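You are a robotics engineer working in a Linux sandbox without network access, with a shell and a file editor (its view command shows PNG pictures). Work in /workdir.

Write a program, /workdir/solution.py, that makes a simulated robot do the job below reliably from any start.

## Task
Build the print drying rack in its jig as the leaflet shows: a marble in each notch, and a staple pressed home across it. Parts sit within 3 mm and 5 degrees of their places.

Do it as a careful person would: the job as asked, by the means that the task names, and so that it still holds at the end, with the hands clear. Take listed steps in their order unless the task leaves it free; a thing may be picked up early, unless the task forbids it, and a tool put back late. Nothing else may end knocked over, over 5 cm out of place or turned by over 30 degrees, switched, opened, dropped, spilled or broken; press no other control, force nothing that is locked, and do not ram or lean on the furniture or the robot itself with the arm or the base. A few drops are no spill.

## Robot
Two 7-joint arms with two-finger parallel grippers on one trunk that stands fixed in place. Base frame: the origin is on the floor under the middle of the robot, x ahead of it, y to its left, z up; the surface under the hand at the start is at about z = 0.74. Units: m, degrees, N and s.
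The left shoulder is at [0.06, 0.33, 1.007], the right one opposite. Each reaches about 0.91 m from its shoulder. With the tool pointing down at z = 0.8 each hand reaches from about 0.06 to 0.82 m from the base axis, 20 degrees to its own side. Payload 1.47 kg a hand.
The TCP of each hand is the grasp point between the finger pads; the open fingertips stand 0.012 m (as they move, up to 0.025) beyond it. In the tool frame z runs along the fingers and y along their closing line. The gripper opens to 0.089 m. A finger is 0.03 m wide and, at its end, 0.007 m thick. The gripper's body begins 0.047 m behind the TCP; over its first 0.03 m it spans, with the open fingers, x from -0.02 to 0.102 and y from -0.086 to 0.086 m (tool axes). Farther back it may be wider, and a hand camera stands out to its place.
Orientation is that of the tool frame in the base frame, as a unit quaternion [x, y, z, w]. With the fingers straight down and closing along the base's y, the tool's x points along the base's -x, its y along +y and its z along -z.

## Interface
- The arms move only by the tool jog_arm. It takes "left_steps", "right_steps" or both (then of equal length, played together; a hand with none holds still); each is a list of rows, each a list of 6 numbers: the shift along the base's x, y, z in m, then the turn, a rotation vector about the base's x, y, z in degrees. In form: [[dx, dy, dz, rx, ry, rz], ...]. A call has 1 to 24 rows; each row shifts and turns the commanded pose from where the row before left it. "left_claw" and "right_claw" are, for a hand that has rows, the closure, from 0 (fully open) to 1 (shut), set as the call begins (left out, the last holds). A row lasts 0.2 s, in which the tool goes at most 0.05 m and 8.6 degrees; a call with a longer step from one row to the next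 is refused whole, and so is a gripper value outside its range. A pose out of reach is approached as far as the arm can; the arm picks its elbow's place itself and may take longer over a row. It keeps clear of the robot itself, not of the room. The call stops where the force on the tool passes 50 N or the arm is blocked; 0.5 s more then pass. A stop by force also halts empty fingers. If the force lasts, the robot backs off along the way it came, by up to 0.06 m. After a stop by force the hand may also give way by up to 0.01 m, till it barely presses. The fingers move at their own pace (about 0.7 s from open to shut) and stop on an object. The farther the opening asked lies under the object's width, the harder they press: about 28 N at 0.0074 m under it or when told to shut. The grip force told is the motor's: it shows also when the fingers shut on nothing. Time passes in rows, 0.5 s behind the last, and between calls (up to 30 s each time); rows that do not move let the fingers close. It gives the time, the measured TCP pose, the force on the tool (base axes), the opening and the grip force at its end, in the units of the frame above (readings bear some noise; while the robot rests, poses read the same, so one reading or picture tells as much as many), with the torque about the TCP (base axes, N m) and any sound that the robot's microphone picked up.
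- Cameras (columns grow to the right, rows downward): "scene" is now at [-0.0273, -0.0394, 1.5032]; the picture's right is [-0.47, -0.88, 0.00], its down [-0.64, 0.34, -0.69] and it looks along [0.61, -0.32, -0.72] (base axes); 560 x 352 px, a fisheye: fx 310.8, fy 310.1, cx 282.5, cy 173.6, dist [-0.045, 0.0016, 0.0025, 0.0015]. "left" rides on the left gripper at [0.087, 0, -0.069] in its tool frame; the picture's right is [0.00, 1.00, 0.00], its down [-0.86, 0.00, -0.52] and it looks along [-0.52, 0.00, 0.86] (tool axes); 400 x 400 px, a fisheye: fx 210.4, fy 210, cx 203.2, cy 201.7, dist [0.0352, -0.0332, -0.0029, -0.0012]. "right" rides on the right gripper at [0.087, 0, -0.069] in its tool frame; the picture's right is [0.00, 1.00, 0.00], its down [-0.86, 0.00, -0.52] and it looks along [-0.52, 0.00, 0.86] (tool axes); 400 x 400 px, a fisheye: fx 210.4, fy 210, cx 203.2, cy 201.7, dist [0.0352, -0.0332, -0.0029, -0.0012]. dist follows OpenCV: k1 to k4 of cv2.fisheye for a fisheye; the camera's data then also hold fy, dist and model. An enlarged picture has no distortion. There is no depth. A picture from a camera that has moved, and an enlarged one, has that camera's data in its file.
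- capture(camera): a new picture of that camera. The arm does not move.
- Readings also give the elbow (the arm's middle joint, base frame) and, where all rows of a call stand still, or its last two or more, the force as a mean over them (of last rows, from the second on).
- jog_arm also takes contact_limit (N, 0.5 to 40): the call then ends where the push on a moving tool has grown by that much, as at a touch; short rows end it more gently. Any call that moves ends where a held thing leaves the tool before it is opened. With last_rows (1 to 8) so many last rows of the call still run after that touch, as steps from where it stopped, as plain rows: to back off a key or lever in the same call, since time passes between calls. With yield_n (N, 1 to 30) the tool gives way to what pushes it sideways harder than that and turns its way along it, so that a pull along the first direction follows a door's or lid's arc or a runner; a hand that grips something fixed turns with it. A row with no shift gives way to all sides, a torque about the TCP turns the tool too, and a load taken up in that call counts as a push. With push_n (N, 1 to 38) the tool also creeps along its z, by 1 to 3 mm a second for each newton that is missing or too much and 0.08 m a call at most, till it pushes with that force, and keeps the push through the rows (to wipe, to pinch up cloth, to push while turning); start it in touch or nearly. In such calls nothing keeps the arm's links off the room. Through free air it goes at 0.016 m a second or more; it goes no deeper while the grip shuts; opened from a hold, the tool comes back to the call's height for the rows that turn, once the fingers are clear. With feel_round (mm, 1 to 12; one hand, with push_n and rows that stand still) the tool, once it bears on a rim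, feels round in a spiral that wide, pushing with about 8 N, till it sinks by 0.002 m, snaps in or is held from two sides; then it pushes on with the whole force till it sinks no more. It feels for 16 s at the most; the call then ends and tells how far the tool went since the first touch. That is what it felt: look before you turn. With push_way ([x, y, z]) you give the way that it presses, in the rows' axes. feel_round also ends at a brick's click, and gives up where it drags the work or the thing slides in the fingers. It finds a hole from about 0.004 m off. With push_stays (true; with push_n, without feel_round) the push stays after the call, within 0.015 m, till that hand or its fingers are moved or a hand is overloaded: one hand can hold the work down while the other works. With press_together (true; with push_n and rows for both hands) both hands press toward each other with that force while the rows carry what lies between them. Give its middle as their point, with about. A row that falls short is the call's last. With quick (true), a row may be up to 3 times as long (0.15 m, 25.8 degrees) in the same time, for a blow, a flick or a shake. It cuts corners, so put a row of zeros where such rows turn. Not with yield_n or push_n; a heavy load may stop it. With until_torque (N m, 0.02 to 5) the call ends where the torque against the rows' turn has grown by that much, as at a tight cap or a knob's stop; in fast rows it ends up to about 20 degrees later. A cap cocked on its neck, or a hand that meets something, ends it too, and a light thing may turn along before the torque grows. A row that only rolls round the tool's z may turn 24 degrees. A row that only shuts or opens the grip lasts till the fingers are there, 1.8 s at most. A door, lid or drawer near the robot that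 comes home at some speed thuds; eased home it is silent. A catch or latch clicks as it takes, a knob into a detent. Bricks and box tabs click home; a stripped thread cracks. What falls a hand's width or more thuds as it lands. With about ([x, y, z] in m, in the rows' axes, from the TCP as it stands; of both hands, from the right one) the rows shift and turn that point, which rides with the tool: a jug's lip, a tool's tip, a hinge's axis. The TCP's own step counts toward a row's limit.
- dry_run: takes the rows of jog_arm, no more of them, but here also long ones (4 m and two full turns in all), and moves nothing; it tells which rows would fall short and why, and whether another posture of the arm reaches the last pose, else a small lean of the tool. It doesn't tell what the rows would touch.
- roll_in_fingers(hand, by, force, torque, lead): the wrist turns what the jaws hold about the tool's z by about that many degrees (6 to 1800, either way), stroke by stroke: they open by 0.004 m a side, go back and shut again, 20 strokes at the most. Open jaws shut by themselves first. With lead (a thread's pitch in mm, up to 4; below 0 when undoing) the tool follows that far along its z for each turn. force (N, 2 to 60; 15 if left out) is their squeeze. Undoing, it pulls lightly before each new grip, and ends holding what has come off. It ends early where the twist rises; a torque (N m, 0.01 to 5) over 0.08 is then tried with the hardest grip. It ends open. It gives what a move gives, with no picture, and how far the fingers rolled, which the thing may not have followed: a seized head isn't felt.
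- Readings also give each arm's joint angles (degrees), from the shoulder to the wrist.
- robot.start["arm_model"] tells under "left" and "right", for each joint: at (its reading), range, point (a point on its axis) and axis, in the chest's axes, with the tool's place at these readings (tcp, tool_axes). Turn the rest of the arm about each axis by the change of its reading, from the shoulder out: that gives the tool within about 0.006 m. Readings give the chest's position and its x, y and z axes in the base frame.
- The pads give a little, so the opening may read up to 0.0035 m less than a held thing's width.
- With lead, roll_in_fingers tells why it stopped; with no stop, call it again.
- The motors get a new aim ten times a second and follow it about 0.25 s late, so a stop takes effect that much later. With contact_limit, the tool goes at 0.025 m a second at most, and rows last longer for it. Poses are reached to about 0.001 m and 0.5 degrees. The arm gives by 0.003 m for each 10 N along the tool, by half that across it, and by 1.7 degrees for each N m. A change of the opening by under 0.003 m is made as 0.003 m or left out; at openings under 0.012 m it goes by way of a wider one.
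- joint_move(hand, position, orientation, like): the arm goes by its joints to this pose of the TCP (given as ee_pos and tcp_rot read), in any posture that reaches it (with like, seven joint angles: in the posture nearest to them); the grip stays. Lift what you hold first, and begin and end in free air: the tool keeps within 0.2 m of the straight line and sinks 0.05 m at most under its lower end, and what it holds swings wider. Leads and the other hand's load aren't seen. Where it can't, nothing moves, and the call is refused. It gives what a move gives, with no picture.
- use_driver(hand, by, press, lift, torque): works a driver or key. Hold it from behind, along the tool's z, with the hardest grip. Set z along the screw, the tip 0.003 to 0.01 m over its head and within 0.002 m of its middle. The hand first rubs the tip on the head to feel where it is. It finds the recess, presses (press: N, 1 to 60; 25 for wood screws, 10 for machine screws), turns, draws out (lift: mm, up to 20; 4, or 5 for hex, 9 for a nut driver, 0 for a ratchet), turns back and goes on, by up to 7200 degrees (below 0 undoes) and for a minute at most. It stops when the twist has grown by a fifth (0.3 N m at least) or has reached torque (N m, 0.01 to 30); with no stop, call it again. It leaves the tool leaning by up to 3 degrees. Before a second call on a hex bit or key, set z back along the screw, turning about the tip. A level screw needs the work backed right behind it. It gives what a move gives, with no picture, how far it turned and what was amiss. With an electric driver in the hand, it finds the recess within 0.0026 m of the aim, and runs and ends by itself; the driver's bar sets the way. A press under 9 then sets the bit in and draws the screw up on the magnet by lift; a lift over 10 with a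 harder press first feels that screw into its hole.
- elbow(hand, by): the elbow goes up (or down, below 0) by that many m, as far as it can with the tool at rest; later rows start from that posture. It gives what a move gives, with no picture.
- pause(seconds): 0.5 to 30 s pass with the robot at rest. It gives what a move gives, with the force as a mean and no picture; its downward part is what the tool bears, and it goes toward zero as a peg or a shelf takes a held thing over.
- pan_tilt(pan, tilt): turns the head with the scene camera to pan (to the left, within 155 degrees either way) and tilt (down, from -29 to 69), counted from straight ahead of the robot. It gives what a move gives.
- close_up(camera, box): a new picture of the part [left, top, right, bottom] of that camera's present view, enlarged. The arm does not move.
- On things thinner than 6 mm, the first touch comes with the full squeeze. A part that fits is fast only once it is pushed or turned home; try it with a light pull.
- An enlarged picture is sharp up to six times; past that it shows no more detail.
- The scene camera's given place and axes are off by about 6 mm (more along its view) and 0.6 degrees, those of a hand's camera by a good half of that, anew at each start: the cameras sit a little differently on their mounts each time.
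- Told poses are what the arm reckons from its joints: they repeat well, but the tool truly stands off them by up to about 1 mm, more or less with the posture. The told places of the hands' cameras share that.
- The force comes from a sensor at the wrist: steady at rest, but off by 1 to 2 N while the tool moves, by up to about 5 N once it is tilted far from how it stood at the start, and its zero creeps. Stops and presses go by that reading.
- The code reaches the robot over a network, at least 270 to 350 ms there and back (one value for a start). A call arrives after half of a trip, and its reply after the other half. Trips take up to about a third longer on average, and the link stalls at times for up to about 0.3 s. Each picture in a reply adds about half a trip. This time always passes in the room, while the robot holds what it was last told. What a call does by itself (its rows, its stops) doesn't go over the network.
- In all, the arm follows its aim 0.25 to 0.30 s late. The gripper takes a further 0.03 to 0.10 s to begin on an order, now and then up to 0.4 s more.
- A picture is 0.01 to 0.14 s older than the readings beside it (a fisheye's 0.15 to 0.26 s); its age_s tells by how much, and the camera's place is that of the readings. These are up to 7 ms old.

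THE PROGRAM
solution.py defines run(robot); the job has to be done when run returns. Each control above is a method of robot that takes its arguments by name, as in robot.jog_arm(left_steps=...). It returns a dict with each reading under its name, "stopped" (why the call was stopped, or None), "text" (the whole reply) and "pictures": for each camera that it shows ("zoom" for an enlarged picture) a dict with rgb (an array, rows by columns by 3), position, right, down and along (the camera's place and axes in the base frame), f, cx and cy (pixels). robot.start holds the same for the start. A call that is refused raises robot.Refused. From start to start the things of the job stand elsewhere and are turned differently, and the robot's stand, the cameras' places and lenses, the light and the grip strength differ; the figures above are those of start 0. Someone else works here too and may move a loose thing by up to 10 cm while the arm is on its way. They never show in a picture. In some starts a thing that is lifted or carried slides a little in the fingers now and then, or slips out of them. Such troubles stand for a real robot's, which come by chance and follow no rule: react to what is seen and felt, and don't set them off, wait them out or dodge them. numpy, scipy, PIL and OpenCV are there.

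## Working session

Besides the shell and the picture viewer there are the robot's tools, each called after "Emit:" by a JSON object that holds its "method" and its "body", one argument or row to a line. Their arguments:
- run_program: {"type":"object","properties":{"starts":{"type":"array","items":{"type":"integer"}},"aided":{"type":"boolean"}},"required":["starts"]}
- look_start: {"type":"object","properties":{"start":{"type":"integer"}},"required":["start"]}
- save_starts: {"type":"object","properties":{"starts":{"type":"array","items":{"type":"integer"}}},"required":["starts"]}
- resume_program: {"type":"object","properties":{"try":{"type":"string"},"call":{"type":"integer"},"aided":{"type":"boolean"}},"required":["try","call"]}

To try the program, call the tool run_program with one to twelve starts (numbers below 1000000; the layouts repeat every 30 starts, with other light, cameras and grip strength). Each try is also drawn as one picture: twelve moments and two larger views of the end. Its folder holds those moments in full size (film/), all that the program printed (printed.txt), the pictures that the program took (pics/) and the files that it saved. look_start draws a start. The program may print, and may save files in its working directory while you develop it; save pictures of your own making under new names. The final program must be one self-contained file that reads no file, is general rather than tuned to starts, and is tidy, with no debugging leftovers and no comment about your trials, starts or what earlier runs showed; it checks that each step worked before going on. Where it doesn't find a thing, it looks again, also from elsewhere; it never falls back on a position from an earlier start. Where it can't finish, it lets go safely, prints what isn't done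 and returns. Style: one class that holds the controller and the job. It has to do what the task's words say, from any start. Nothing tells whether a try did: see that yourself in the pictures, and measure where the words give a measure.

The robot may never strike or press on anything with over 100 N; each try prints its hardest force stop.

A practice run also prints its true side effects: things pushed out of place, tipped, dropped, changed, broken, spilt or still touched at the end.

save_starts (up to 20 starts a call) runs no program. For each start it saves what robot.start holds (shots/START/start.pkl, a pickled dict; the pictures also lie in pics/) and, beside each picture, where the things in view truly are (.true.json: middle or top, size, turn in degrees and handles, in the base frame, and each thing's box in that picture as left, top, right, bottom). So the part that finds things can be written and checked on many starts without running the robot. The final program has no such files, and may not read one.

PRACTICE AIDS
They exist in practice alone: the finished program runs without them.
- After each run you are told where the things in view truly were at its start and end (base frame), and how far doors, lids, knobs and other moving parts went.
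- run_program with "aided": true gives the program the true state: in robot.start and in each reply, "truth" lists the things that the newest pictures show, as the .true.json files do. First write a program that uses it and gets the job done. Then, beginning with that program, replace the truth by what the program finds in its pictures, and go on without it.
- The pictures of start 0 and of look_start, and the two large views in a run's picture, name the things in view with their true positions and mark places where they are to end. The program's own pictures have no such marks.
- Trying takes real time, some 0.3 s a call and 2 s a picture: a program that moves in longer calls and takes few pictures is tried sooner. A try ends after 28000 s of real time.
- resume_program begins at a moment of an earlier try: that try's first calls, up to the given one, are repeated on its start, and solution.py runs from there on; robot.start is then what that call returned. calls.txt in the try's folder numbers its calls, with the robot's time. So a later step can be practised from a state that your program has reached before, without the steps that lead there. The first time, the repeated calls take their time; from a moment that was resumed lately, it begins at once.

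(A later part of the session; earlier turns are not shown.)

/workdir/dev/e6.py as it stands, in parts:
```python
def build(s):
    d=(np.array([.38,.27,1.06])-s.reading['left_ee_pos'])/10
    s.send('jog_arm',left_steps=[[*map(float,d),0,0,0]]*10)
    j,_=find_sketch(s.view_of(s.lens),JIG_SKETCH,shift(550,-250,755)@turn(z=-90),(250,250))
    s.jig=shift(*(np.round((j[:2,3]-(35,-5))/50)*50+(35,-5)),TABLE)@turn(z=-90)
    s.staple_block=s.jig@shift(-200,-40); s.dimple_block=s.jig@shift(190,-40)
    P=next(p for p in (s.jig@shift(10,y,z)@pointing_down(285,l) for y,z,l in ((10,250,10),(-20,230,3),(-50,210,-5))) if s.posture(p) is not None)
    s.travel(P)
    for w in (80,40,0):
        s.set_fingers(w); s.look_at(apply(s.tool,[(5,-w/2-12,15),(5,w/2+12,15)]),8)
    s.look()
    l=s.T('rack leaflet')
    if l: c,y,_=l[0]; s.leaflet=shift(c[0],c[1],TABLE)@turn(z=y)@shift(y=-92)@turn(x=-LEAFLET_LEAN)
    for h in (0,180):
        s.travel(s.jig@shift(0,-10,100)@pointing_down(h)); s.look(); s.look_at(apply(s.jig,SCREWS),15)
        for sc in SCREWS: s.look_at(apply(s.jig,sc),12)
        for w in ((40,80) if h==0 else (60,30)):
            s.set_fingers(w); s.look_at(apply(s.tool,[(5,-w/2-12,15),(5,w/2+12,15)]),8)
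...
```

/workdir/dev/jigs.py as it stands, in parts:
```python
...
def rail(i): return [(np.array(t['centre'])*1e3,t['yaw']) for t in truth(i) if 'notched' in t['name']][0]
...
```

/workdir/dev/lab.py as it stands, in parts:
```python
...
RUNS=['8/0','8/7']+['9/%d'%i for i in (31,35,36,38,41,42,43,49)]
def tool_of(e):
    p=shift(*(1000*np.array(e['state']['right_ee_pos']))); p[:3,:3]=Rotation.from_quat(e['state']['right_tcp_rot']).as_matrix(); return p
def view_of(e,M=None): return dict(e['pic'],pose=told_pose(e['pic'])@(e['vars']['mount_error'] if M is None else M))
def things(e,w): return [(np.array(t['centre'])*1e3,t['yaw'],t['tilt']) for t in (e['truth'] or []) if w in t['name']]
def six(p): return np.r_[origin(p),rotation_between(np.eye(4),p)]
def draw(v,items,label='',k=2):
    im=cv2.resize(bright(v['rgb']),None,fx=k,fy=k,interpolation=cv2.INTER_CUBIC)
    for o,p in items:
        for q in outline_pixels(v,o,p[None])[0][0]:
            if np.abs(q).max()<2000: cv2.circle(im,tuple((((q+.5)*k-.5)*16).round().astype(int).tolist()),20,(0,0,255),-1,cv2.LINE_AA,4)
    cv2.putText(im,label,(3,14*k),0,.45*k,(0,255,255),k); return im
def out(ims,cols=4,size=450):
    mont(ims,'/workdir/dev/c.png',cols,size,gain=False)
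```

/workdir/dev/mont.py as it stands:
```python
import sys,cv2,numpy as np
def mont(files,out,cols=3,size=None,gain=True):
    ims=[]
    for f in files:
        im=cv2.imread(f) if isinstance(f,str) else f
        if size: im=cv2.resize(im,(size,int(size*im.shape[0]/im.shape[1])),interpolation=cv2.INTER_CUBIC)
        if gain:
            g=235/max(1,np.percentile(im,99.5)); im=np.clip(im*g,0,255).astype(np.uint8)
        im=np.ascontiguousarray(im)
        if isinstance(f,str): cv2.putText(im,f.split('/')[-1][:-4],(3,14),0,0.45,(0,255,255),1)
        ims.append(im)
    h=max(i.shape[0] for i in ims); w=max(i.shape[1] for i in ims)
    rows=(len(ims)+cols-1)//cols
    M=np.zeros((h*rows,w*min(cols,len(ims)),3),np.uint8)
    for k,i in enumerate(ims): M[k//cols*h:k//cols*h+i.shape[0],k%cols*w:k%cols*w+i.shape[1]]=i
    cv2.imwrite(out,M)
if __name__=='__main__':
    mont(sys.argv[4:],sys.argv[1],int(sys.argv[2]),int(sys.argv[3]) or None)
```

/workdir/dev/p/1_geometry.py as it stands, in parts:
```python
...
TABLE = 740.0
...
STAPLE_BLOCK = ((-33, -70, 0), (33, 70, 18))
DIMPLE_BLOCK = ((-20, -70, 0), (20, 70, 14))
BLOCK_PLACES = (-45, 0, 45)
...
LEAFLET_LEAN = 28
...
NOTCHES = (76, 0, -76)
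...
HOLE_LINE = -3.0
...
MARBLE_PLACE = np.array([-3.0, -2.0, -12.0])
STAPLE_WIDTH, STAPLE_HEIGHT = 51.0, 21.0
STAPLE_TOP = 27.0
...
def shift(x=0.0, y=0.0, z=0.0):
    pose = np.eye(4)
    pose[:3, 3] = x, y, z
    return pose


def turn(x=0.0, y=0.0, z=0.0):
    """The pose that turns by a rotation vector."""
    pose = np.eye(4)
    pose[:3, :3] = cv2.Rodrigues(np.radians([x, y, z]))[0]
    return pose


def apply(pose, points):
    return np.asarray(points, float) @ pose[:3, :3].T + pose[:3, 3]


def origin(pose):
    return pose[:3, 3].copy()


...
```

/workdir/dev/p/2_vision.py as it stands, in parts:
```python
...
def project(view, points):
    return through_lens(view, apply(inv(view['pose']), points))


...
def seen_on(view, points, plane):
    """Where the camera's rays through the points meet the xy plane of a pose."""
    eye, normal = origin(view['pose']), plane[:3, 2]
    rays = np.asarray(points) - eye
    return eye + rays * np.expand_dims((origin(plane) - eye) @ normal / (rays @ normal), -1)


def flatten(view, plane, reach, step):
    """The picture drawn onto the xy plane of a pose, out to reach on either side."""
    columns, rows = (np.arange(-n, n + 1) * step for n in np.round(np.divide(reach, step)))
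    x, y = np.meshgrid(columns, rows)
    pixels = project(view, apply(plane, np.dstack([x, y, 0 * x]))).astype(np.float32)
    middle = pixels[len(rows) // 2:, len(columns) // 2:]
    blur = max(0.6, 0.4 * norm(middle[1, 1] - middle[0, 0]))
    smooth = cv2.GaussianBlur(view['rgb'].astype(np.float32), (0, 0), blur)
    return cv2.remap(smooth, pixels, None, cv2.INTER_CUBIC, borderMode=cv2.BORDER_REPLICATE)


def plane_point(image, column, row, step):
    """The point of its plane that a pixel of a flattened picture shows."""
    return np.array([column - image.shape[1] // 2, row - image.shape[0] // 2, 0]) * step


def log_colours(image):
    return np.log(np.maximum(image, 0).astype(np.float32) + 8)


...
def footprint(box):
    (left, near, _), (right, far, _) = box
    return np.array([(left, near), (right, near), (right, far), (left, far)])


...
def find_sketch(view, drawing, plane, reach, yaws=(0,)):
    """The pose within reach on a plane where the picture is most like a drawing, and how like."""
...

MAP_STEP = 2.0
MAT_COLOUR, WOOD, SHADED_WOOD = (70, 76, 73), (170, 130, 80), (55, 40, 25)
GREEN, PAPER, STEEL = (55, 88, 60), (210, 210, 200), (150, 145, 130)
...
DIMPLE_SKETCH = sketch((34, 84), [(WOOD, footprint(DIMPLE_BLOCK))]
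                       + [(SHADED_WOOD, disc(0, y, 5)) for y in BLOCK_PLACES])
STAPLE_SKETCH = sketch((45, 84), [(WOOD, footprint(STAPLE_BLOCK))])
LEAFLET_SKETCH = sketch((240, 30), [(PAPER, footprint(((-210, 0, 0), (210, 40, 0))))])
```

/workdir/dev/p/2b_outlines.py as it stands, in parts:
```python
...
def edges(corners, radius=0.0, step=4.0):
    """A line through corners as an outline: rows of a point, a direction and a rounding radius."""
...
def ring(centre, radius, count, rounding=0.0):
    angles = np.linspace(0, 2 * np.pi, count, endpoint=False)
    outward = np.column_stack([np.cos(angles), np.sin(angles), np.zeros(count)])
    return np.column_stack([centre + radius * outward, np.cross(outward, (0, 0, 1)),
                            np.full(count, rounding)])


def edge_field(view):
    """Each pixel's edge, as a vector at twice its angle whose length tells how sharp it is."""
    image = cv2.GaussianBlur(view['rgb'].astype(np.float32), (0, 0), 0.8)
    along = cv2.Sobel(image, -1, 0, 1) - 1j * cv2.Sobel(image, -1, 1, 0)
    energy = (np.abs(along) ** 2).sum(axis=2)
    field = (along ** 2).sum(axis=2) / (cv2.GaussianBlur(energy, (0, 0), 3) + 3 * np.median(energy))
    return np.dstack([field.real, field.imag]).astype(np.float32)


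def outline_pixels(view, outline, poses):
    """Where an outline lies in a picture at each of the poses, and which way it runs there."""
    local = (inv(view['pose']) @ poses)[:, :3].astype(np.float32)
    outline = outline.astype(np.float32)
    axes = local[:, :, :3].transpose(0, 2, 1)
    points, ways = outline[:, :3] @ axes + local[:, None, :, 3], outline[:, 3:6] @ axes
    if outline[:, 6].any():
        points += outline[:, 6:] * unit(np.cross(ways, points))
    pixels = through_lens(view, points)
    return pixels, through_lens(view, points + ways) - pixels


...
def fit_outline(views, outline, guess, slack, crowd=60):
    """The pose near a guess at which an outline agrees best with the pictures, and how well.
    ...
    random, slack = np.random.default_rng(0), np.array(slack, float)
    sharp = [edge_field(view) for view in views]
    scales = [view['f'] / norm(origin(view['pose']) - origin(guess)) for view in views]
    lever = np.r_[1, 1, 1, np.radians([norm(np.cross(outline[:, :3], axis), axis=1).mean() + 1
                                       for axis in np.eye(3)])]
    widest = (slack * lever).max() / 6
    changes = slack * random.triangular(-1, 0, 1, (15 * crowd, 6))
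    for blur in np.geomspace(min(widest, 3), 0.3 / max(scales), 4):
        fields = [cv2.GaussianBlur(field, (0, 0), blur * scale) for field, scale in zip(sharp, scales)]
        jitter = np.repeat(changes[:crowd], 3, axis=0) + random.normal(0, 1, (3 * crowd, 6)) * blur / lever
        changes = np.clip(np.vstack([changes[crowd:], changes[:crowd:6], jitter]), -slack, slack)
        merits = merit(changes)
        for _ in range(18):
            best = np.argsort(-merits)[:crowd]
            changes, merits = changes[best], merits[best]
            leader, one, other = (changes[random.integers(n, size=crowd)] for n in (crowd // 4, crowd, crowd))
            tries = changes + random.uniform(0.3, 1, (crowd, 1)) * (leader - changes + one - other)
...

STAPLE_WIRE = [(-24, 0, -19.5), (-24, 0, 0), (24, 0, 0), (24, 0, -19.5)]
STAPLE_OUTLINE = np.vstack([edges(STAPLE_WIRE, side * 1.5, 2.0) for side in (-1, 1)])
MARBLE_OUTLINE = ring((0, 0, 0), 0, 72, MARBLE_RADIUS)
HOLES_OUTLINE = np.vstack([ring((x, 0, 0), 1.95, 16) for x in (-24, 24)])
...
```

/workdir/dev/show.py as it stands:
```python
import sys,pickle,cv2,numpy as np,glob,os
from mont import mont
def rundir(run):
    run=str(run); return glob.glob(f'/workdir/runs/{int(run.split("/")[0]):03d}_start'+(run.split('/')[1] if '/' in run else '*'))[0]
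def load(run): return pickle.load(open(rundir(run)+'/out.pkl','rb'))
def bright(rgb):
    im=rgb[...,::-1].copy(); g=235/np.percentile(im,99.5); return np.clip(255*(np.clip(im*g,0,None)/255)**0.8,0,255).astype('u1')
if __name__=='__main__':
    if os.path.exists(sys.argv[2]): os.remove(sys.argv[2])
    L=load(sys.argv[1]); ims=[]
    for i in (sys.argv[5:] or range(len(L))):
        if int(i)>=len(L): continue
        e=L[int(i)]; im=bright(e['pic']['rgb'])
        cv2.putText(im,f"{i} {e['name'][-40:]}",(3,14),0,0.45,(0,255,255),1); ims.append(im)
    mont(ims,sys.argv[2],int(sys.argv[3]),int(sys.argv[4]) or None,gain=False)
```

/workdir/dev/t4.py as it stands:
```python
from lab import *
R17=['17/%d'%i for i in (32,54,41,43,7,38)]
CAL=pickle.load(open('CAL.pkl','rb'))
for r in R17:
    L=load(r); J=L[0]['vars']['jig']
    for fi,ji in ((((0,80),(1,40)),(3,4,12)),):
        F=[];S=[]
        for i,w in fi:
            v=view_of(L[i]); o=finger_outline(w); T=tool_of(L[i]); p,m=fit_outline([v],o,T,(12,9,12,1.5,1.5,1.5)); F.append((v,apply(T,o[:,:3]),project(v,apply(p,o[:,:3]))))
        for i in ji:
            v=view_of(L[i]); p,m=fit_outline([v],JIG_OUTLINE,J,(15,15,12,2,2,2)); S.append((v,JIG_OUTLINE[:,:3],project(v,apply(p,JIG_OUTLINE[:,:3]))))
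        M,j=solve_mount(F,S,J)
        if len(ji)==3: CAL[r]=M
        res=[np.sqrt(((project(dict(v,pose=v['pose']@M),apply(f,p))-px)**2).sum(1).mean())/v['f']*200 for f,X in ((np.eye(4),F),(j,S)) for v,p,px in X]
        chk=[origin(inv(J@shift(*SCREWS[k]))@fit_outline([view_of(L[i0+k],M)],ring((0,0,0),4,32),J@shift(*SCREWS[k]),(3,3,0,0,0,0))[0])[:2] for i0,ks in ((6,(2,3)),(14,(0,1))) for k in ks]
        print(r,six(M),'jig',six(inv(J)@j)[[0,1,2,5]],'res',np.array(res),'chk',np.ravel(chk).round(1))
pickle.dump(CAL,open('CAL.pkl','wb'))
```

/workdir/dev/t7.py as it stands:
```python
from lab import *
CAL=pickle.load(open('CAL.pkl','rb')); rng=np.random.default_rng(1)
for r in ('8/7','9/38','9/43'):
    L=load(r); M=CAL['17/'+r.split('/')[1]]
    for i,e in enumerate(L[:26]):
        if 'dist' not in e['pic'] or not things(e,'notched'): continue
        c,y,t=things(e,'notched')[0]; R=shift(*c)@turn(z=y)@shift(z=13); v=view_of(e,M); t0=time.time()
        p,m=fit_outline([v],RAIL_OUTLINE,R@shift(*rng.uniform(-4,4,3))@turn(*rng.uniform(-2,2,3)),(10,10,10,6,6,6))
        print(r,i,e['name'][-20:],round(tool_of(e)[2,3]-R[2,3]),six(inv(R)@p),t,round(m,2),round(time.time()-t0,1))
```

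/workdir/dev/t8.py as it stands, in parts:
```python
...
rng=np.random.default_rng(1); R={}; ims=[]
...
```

```bash
cd /workdir/dev && python - <<'EOF'
p='p/2b_outlines.py'; s=open(p).read()
a=s.index("    image = cv2.GaussianBlur(view['rgb'].astype"); b=s.index("def outline_pixels")
s=s[:a]+'''    image = view['rgb'].astype(np.float32)
    detail = blurred(image, 0.8) - 0.8 * blurred(image, 2.5)
    along = cv2.Sobel(detail, -1, 0, 1) - 1j * cv2.Sobel(detail, -1, 1, 0)
    energy = (np.abs(along) ** 2).sum(axis=2)
    field = (along ** 2).sum(axis=2) / (blurred(energy, 3) + 3 * np.median(energy) + 0.01)
    field /= (np.abs(field) + 1e-3) ** 0.4
    return np.dstack([field.real, field.imag]).astype(np.float32)


'''+s[b:]
s=s.replace("cv2.GaussianBlur(field, (0, 0), blur * scale)","blurred(field, blur * scale)")
a=s.index("STAPLE_WIRE ="); b=s.index("MARBLE_OUTLINE =")
s=s[:a]+'''def staple_outline():
    """The staple with its origin in the middle of its bar and its legs down."""
    bend = [(22.5 + 1.5 * np.sin(a), 0, 1.5 * np.cos(a) - 1.5) for a in np.linspace(0, np.pi / 2, 7)]
    tip = (24, 0, -LEG_LENGTH)
    lines = (([(0, 0, 0), *bend], 4), ([bend[-1], tip], 1.5))
    half = np.vstack([edges(line, radius, step) for line, step in lines for radius in (-1.5, 1.5)]
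                     + [ring(tip, 1.5, 24)])
    return np.vstack([half, half * (-1, 1, 1, -1, 1, 1, 1)])


STAPLE_OUTLINE = staple_outline()
'''+s[b:]
open(p,'w').write(s)
p='p/2_vision.py'; s=open(p).read()
s=s.replace("def flatten(","def blurred(image, pixels):\n    return cv2.GaussianBlur(image.astype(np.float32), (0, 0), pixels)\n\n\ndef flatten(").replace("cv2.GaussianBlur(view['rgb'].astype(np.float32), (0, 0), blur)","blurred(view['rgb'], blur)")
open(p,'w').write(s)
p='p/1_geometry.py'; s=open(p).read()
s=s.replace("STAPLE_WIDTH, STAPLE_HEIGHT = 51.0, 21.0","STAPLE_WIDTH, LEG_LENGTH = 51.0, 19.5")
open(p,'w').write(s)
EOF
python t4.py | cut -c1-110; python t8.py | tail -5; python t7.py | awk 'NR%4==0'
cat > t10.py <<'EOF'
from lab import *
CAL=pickle.load(open('CAL.pkl','rb')); R={}; ims=[]; rng=np.random.default_rng(0)
for r in RUNS:
    L=load(r)
    for i,e in enumerate(L):
        if 'dist' in e['pic'] or not('staple' in e['name'] or 'marble_step' in e['name']): continue
        v=view_of(e,CAL[r]); T=tool_of(e); w=e['state']['right_width']*1e3
        if things(e,'notched'):
            c,y,t=things(e,'notched')[0]; rail=shift(*c)@turn(z=y)@shift(z=13)
            for n in NOTCHES:
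                H=rail@shift(n,HOLE_LINE); loc=apply(inv(T),origin(H))
                if norm(project(v,origin(H))-200)<90 and abs(loc[1])<6 and (abs(loc[0])<12 or 70<loc[0]<90):
                    p,m=fit_outline([v],HOLES_OUTLINE,H@shift(*rng.uniform(-1,1,2)),(4,4,0,0,0,2))
                    R.setdefault(('holes',e['name'][:6],int(round(loc[0]/80)),int(round(loc[2]/20)*20)),[]).append(np.r_[six(inv(H)@p),m])
                    if loc[0]>50:
                        S=H@shift(z=1.5); o=STAPLE_OUTLINE[STAPLE_OUTLINE[:,2]>-2]
                        p,m=fit_outline([v],o,S,(2,2,6,0,5,2)); has=any(norm(c-origin(H))<10 for c,_,_ in things(e,'staple'))
                        R.setdefault(('home',has),[]).append(np.r_[six(inv(S)@p),m])
        for c,y,t in things(e,'staple'):
            S=shift(*c)@turn(z=y)@shift(z=8.5); loc=apply(inv(T),origin(S))
            if abs(loc[0])<5 and abs(loc[1])<5 and 50<loc[2]<60 and c[2]<760:
                o=STAPLE_OUTLINE[STAPLE_OUTLINE[:,2]>-7]
                p,m=fit_outline([v],o,S@shift(*rng.uniform(-2,2,2)),(6,6,0,0,0,3)); R.setdefault('block',[]).append(np.r_[six(inv(S)@p),m]); ims.append((norm(six(inv(S)@p)),draw(v,[(o,p)],f'{r} {i}')[200:600]))
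                p,m=fit_outline([v],o,S@shift(0,-18),(6,6,0,0,0,3)); R.setdefault('noblock',[]).append(np.r_[six(inv(S)@p),m])
for k,x in R.items(): x=np.array(x)[:,[0,1,2,4,5,6]]; print(k,len(x),np.median(x,0),x.std(0),x[:,-1].min().round(2),x[:,-1].max().round(2))
out([i for _,i in sorted(ims,key=lambda a:-a[0])[:4]],2,0)
EOF
python t10.py
```

```text
17/32 [-0.2   0.09 -0.57 -0.11  0.52  0.01] jig [-0.61  0.05  0.57  0.28] res [0.12 0.26 0.4  0.27 0.4 ] chk [
17/54 [-3.65  1.94  9.61  0.11  0.32  0.07] jig [ 0.05  0.16  0.11 -0.02] res [0.25 0.48 0.44 0.46 0.45] chk [
17/41 [-0.47  2.74  1.86 -0.26  0.32 -0.04] jig [ 0.42 -0.31  0.27  0.04] res [0.31 0.4  0.38 0.38 0.43] chk [
17/43 [ 2.34  0.39  0.85 -0.22 -0.17  0.26] jig [-0.02 -0.31  0.03  0.11] res [0.23 0.38 0.35 0.39 0.5 ] chk [
17/7 [-1.26 -1.71 -4.41 -0.04  0.43 -0.14] jig [-0.21  0.13 -0.03  0.17] res [0.15 0.5  0.37 0.32 0.49] chk [-
17/38 [-1.66  0.89  2.38 -0.05 -0.19 -0.21] jig [-0.91  0.02  0.62  0.17] res [0.4  0.4  0.43 0.38 0.5 ] chk [
hover 33 [-0.27  0.12  0.11  1.52] [0.71 0.49 1.21 0.12] [-3.24 -0.73 -2.53  1.16] [0.82 1.22 4.89 1.71]
open 33 [-0.07  0.01 -0.18  1.61] [0.58 0.5  0.71 0.14] [-1.63 -0.83 -1.72  1.36] [1.04 0.96 1.12 1.87]
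held 131 [-0.3   0.07 -0.3   1.44] [0.56 0.4  0.68 0.14] [-1.83 -0.9  -1.94  1.13] [1.07 1.01 1.66 1.69]
check 24 [-0.21  0.13 -1.67  2.04] [0.43 0.44 0.47 0.07] [-1.3  -0.89 -2.05  1.88] [ 0.52  0.8  -0.36  2.15]
1
8/7 13 rail_step>look 66 [ 0.1  -0.8  -0.38 -0.09  0.07 -0.09] 0 1.8 0.1
8/7 18 ail_step>survey>look 218 [-0.95  0.35 -1.25 -0.1  -2.47  0.44] 3 1.75 0.1
8/7 23 rail_step>look 9 [ 0.06  0.21 -0.84 -0.6  -2.08 -0.31] 2 1.53 0.1
9/38 6 rail_step>look 66 [-0.72 -0.05  0.26 -0.04 -0.09  0.06] 0 1.87 0.1
9/38 12 rail_step>look 7 [-0.83  0.29  0.68 -0.18  0.7   0.43] 1 1.55 0.1
9/38 24 ble_step>survey>look 215 [-0.82 -0.29  0.53 -0.14 -0.05  0.38] 0 1.75 0.1
9/43 19 ail_step>survey>look 224 [ 0.18 -0.56  0.08 -0.77  0.11 -0.04] 0 1.61 0.1
9/43 24 rail_step>look 7 [ 0.37 -0.61 -0.38  0.02  0.11  0.14] 0 1.52 0.1
('holes', 'marble', 0, 40) 20 [-0.6  -0.15  0.    0.    0.51  0.94] [0.65 0.65 0.   0.   0.99 0.07] 0.79 1.05
('holes', 'marble', 1, 60) 24 [-0.07 -0.11  0.    0.    0.3   1.52] [0.63 0.42 0.   0.   0.13 0.13] 1.35 1.78
('home', False) 28 [-0.25  0.2   2.9  -3.26  0.29  0.53] [0.58 0.57 1.03 3.52 0.64 0.06] 0.41 0.59
block 24 [-0.48  0.2   0.    0.    1.64  0.69] [0.47 0.71 0.   0.   0.65 0.1 ] 0.55 0.89
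noblock 24 [  5.55 -14.63   0.     0.     0.03   0.21] [3.14 1.95 0.   0.   1.59 0.04] 0.15 0.31
('holes', 'staple', 0, 40) 52 [-0.35  0.57  0.    0.    0.15  0.99] [0.51 0.86 0.   0.   0.71 0.42] 0.39 1.95
('holes', 'staple', 0, 20) 22 [-0.25  0.36  0.    0.    0.13  0.67] [1.17 1.28 0.   0.   0.58 0.19] 0.15 0.96
('holes', 'staple', 1, 60) 22 [-0.39  0.29  0.    0.    0.35  0.87] [0.39 0.42 0.   0.   0.31 0.26] 0.76 1.68
('home', True) 18 [-1.41  0.84 -4.79  4.92  0.35  1.14] [0.76 0.43 2.3  3.64 0.58 0.14] 0.64 1.25
('holes', 'marble', 0, 20) 1 [-0.54 -0.65  0.    0.    2.    0.81] [0. 0. 0. 0. 0. 0.] 0.81 0.81
```

View /workdir/dev/c.png

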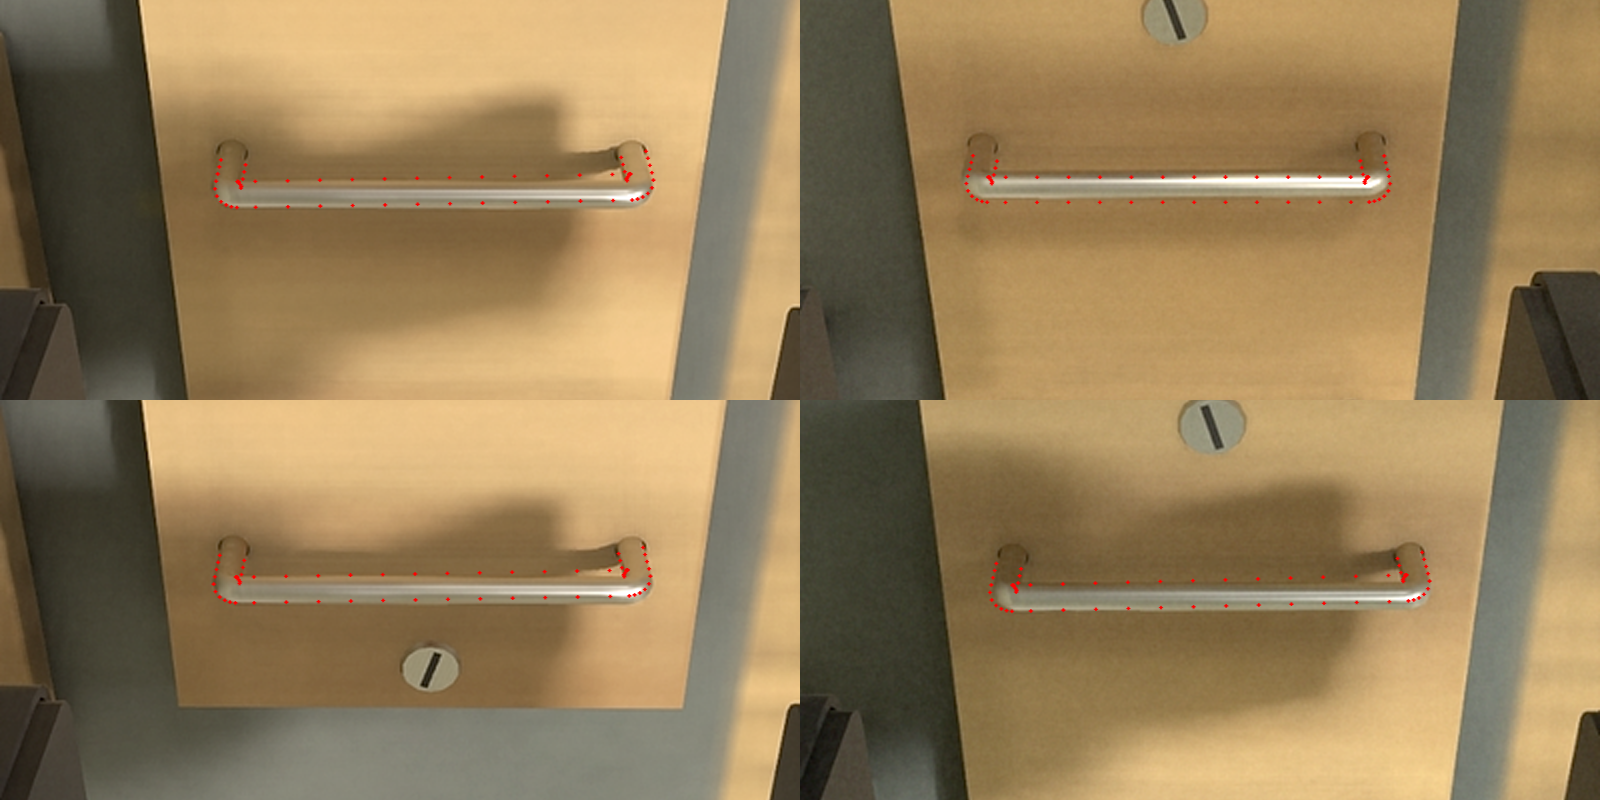

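```bash
cd /workdir/dev && python - <<'EOF'
p='p/2_vision.py'; s=open(p).read()
s=s.replace('''MAP_STEP = 2.0
''','''def spots(image, plane, step, least):
    """The points of a plane where a flattened image has peaks above least, the highest first."""
    size = int(20 / step) | 1
    rows, columns = np.nonzero((image == cv2.dilate(image, np.ones((size, size)))) & (image > least))
    points = np.column_stack([columns - image.shape[1] // 2, rows - len(image) // 2, 0 * rows])
    return apply(plane, step * points[np.argsort(-image[rows, columns])])


def blue_spots(view, plane, reach):
    """Where on a plane the picture shows something blue of a marble's size."""
    red, green, blue = cv2.split(log_colours(flatten(view, plane, reach, 1.0)))
    blueness = np.clip(np.minimum(blue - red, 2.5 * (blue - green)), 0, 0.8)
    return spots(blurred(blueness, 5) - blurred(blueness, 14), plane, 1.0, 0.12)


MAP_STEP = 2.0
''')
a=s.index("def plane_point"); b=s.index("def log_colours"); s=s[:a]+s[b:]
open(p,'w').write(s)
EOF
cat > t11.py <<'EOF'
from lab import *
CAL=pickle.load(open('CAL.pkl','rb'))
LO=edges(apply(turn(x=-LEAFLET_LEAN),[(-210,0,150),(-210,0,0),(210,0,0),(210,0,150)]),step=6)
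X=[]
for r in RUNS+['17/32','17/54']:
    L=load(r); first=True; log=[]
    for i,e in enumerate(L):
        if not('dist' in e['pic'] and tool_of(e)[2,3]>950): continue
        v=view_of(e,CAL[r]); J=e['vars']['jig']
        if first:
            first=False
            d,sd=find_sketch(v,DIMPLE_SKETCH,J@shift(200,0,14),(70,130)); s,ss=find_sketch(v,STAPLE_SKETCH,J@shift(-220,0,14),(50,130))
            d2,md=fit_outline([v],np.vstack([rim(footprint(DIMPLE_BLOCK),0)]+[ring((0,y,0),6,16) for y in BLOCK_PLACES]),d,(10,10,6,0,0,2))
            s2,ms=fit_outline([v],np.vstack([rim(footprint(STAPLE_BLOCK),0,4)]+[STAPLE_OUTLINE[STAPLE_OUTLINE[:,2]==0]+(0,y,11.5,0,0,0,0) for y in BLOCK_PLACES]),s,(20,12,0,0,0,2))
            l,sl=find_sketch(v,LEAFLET_SKETCH,J@shift(0,150),(130,120),range(-24,25,4)); l2,ml=fit_outline([v],LO,l,(25,15,0,0,0,5))
            c,y,_=things(e,'rack leaflet')[0]; T=shift(c[0],c[1],TABLE)@turn(z=y)@shift(y=-92)
            print(r,'D',six(inv(J)@d2)[:3].round(1),round(sd,2),round(md,1),'S',six(inv(J)@s)[:2].round(),six(inv(J)@s2)[:2].round(1),round(ss,2),round(ms,1),'L',six(inv(T)@l)[[0,1,5]].round(),six(inv(T)@l2)[[0,1,5]].round(),round(sl,2),round(ml,1))
        P=J@shift(0,-20,20); sp=blue_spots(v,P,(300,260)); ms=[seen_on(v,c,P) for c,_,_ in things(e,'marble')]
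        log.append(''.join('M' if min(norm(s-m) for m in ms)<8 else 'l' if apply(inv(l2),seen_on(v,s,J))[1]>0 else 'b' if apply(inv(J),s)[0]<-280 else '?' for s in sp))
    print('    ',*log)
EOF
python t11.py | sed 's/  */ /g'
```

```text
8/0 D [190.9 -40.3 12.6] 0.89 1.9 S [-224. -40.] [-204. -41.] 0.53 0.9 L [-13. -6. 2.] [ 1. -3. 0.] 0.41 1.6
 MMMbbbb MMMbbbb MMMbbbb MMMbbbb MMMbbb MMMbbbb MMMbbbbb MMMbbbb MMMbbbb MbbbbMMb
8/7 D [190.3 -40.1 11. ] 0.89 1.8 S [-224. -42.] [-204. -41.2] 0.58 1.0 L [-39. 2. 2.] [-14. -4. -0.] 0.63 1.3
 MMbMbbb MMMbbbbb MMMbbbb MMMbbbbb MMMbbbb MMMbbbbb MMMbbbbb bMbbbMbM
9/31 D [189.6 -40.6 13.5] 0.86 1.9 S [-226. -40.] [-206. -40.8] 0.55 1.0 L [-44. -2. -2.] [-19. -2. -0.] 0.52 1.0
 MMMlbbb MMMlbbb MMMlbbbb MMMlbbbb MMlMbbbb MMlMbbbb MlbbbbMM
9/35 D [190.1 -39.1 14.2] 0.89 1.7 S [-226. -40.] [-206. -40.5] 0.46 0.8 L [ 22. -21. 0.] [ 4. -6. 2.] 0.3 1.1
 MMbMbb MMbMbb MMbMbb MbMMbb MMbMbb MMbMbbb bbbMMM
9/36 D [189.5 -39.6 12.7] 0.88 1.9 S [-226. -40.] [-206. -40.4] 0.51 1.0 L [-65. -28. -11.] [-56. -28. -11.] 0.32 0.9
 MbMMbbb bMMMbbb MbMMbb MbMMbbb bMMMbb bMMMbb bMbMbbM
9/38 D [189.7 -39.6 12.9] 0.89 1.9 S [-226. -40.] [-206. -41.3] 0.57 1.0 L [-53. -21. -4.] [-28. -22. -4.] 0.29 0.9
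 MMMbbbb MMMbbbbb MMMbbbbb MMMbbbb MMMbbbbb bMMbbbM
9/41 D [190.7 -40.2 12.9] 0.84 1.9 S [-224. -42.] [-204. -41.4] 0.48 1.0 L [ 96. -29. 2.] [ 93. -29. 2.] 0.28 0.9
 MbMMbb MMMbbb MMbMbb MMbMbb MMbMbb MMbMbb MMbMbb MMbMbb MMbMbb MMbMbb MMbMbb MMbMbb MMbMbb MMbMbb MMbMbb MMbMbb MMbMbb
9/42 D [190.1 -39.7 13.3] 0.88 1.7 S [-226. -40.] [-206. -40.9] 0.48 0.8 L [-50. -37. -9.] [-48. -36. -9.] 0.33 0.8
 MMbMbbb MMMbbbb MMbbMb MMbMbbb MMbbMbb bbbbbMMM
9/43 D [190. -39.9 12. ] 0.89 1.7 S [-226. -42.] [-206. -41.] 0.47 0.8 L [ 9. -19. 4.] [ 0. -4. 0.] 0.36 1.3
 MMMbbbb MMMbbb MMbMbbb MMbMbb MMbMbbbb MMbMbbb MMbMbbb MMbMbbbb MMbMbbb MMbMbbbb MMbMbbbbb MMbMbbbb MMbMbbbb MMbMbbb
9/49 D [189.6 -39.3 13.9] 0.89 1.8 S [-226. -40.] [-206. -40.7] 0.54 0.9 L [-62. -34. -18.] [-76. -28. -18.] 0.34 0.7
 MMMbbb MMbMbbb MMMbbbb MMMbbb MMMbbbb MMMbbbb MMMbbbb MMMbbbb bbbbMMbM
17/32 D [189.5 -39. 13. ] 0.82 1.5 S [-224. -40.] [-204. -41.2] 0.56 0.9 L [ 2. -4. 1.] [ 1. -4. 1.] 0.56 1.5
 MbbbbbMM
17/54 D [254.8 -98.8 20. ] 0.67 0.5 S [-222. -40.] [-202. -40.3] 0.57 1.2 L [-5. 3. 1.] [ 1. -3. 0.] 0.6 1.7
 MMMlbbb
```

```bash
cd /workdir/dev && cat > t12.py <<'EOF'
from lab import *
CAL=pickle.load(open('CAL.pkl','rb')); ims=[]
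for r,i in (('9/36',0),('9/49',0),('17/54',3),('17/32',3)):
    e=load(r)[i]; v=view_of(e,CAL[r]); J=e['vars']['jig']
    im=bright(np.clip(flatten(v,J@shift(z=14),(340,280),1.2),0,255).astype('u1'))
    px=lambda p:tuple(np.round(np.array(p[:2])/1.2+(283,233)).astype(int).tolist())
    cv2.rectangle(im,px((-233,-110)),px((-167,30)),(0,0,255),1)
    c,y,_=things(e,'rack leaflet')[0]; T=inv(J)@shift(c[0],c[1],TABLE)@turn(z=y)@shift(y=-92)
    cv2.line(im,px(apply(T,(-210,0,0))),px(apply(T,(210,0,0))),(0,0,255),1)
    ims.append(im[::-1].copy())
e=load('9/35')[47]; v=view_of(e,CAL['9/35']); B=e['vars']['staple_block']
ims.append(cv2.resize(draw(v,[(rim(footprint(STAPLE_BLOCK),z,3),B) for z in (0,14,18)]),(467,467)))
out(ims,3,0)
EOF
python t12.py
```

```text
(no output)
```

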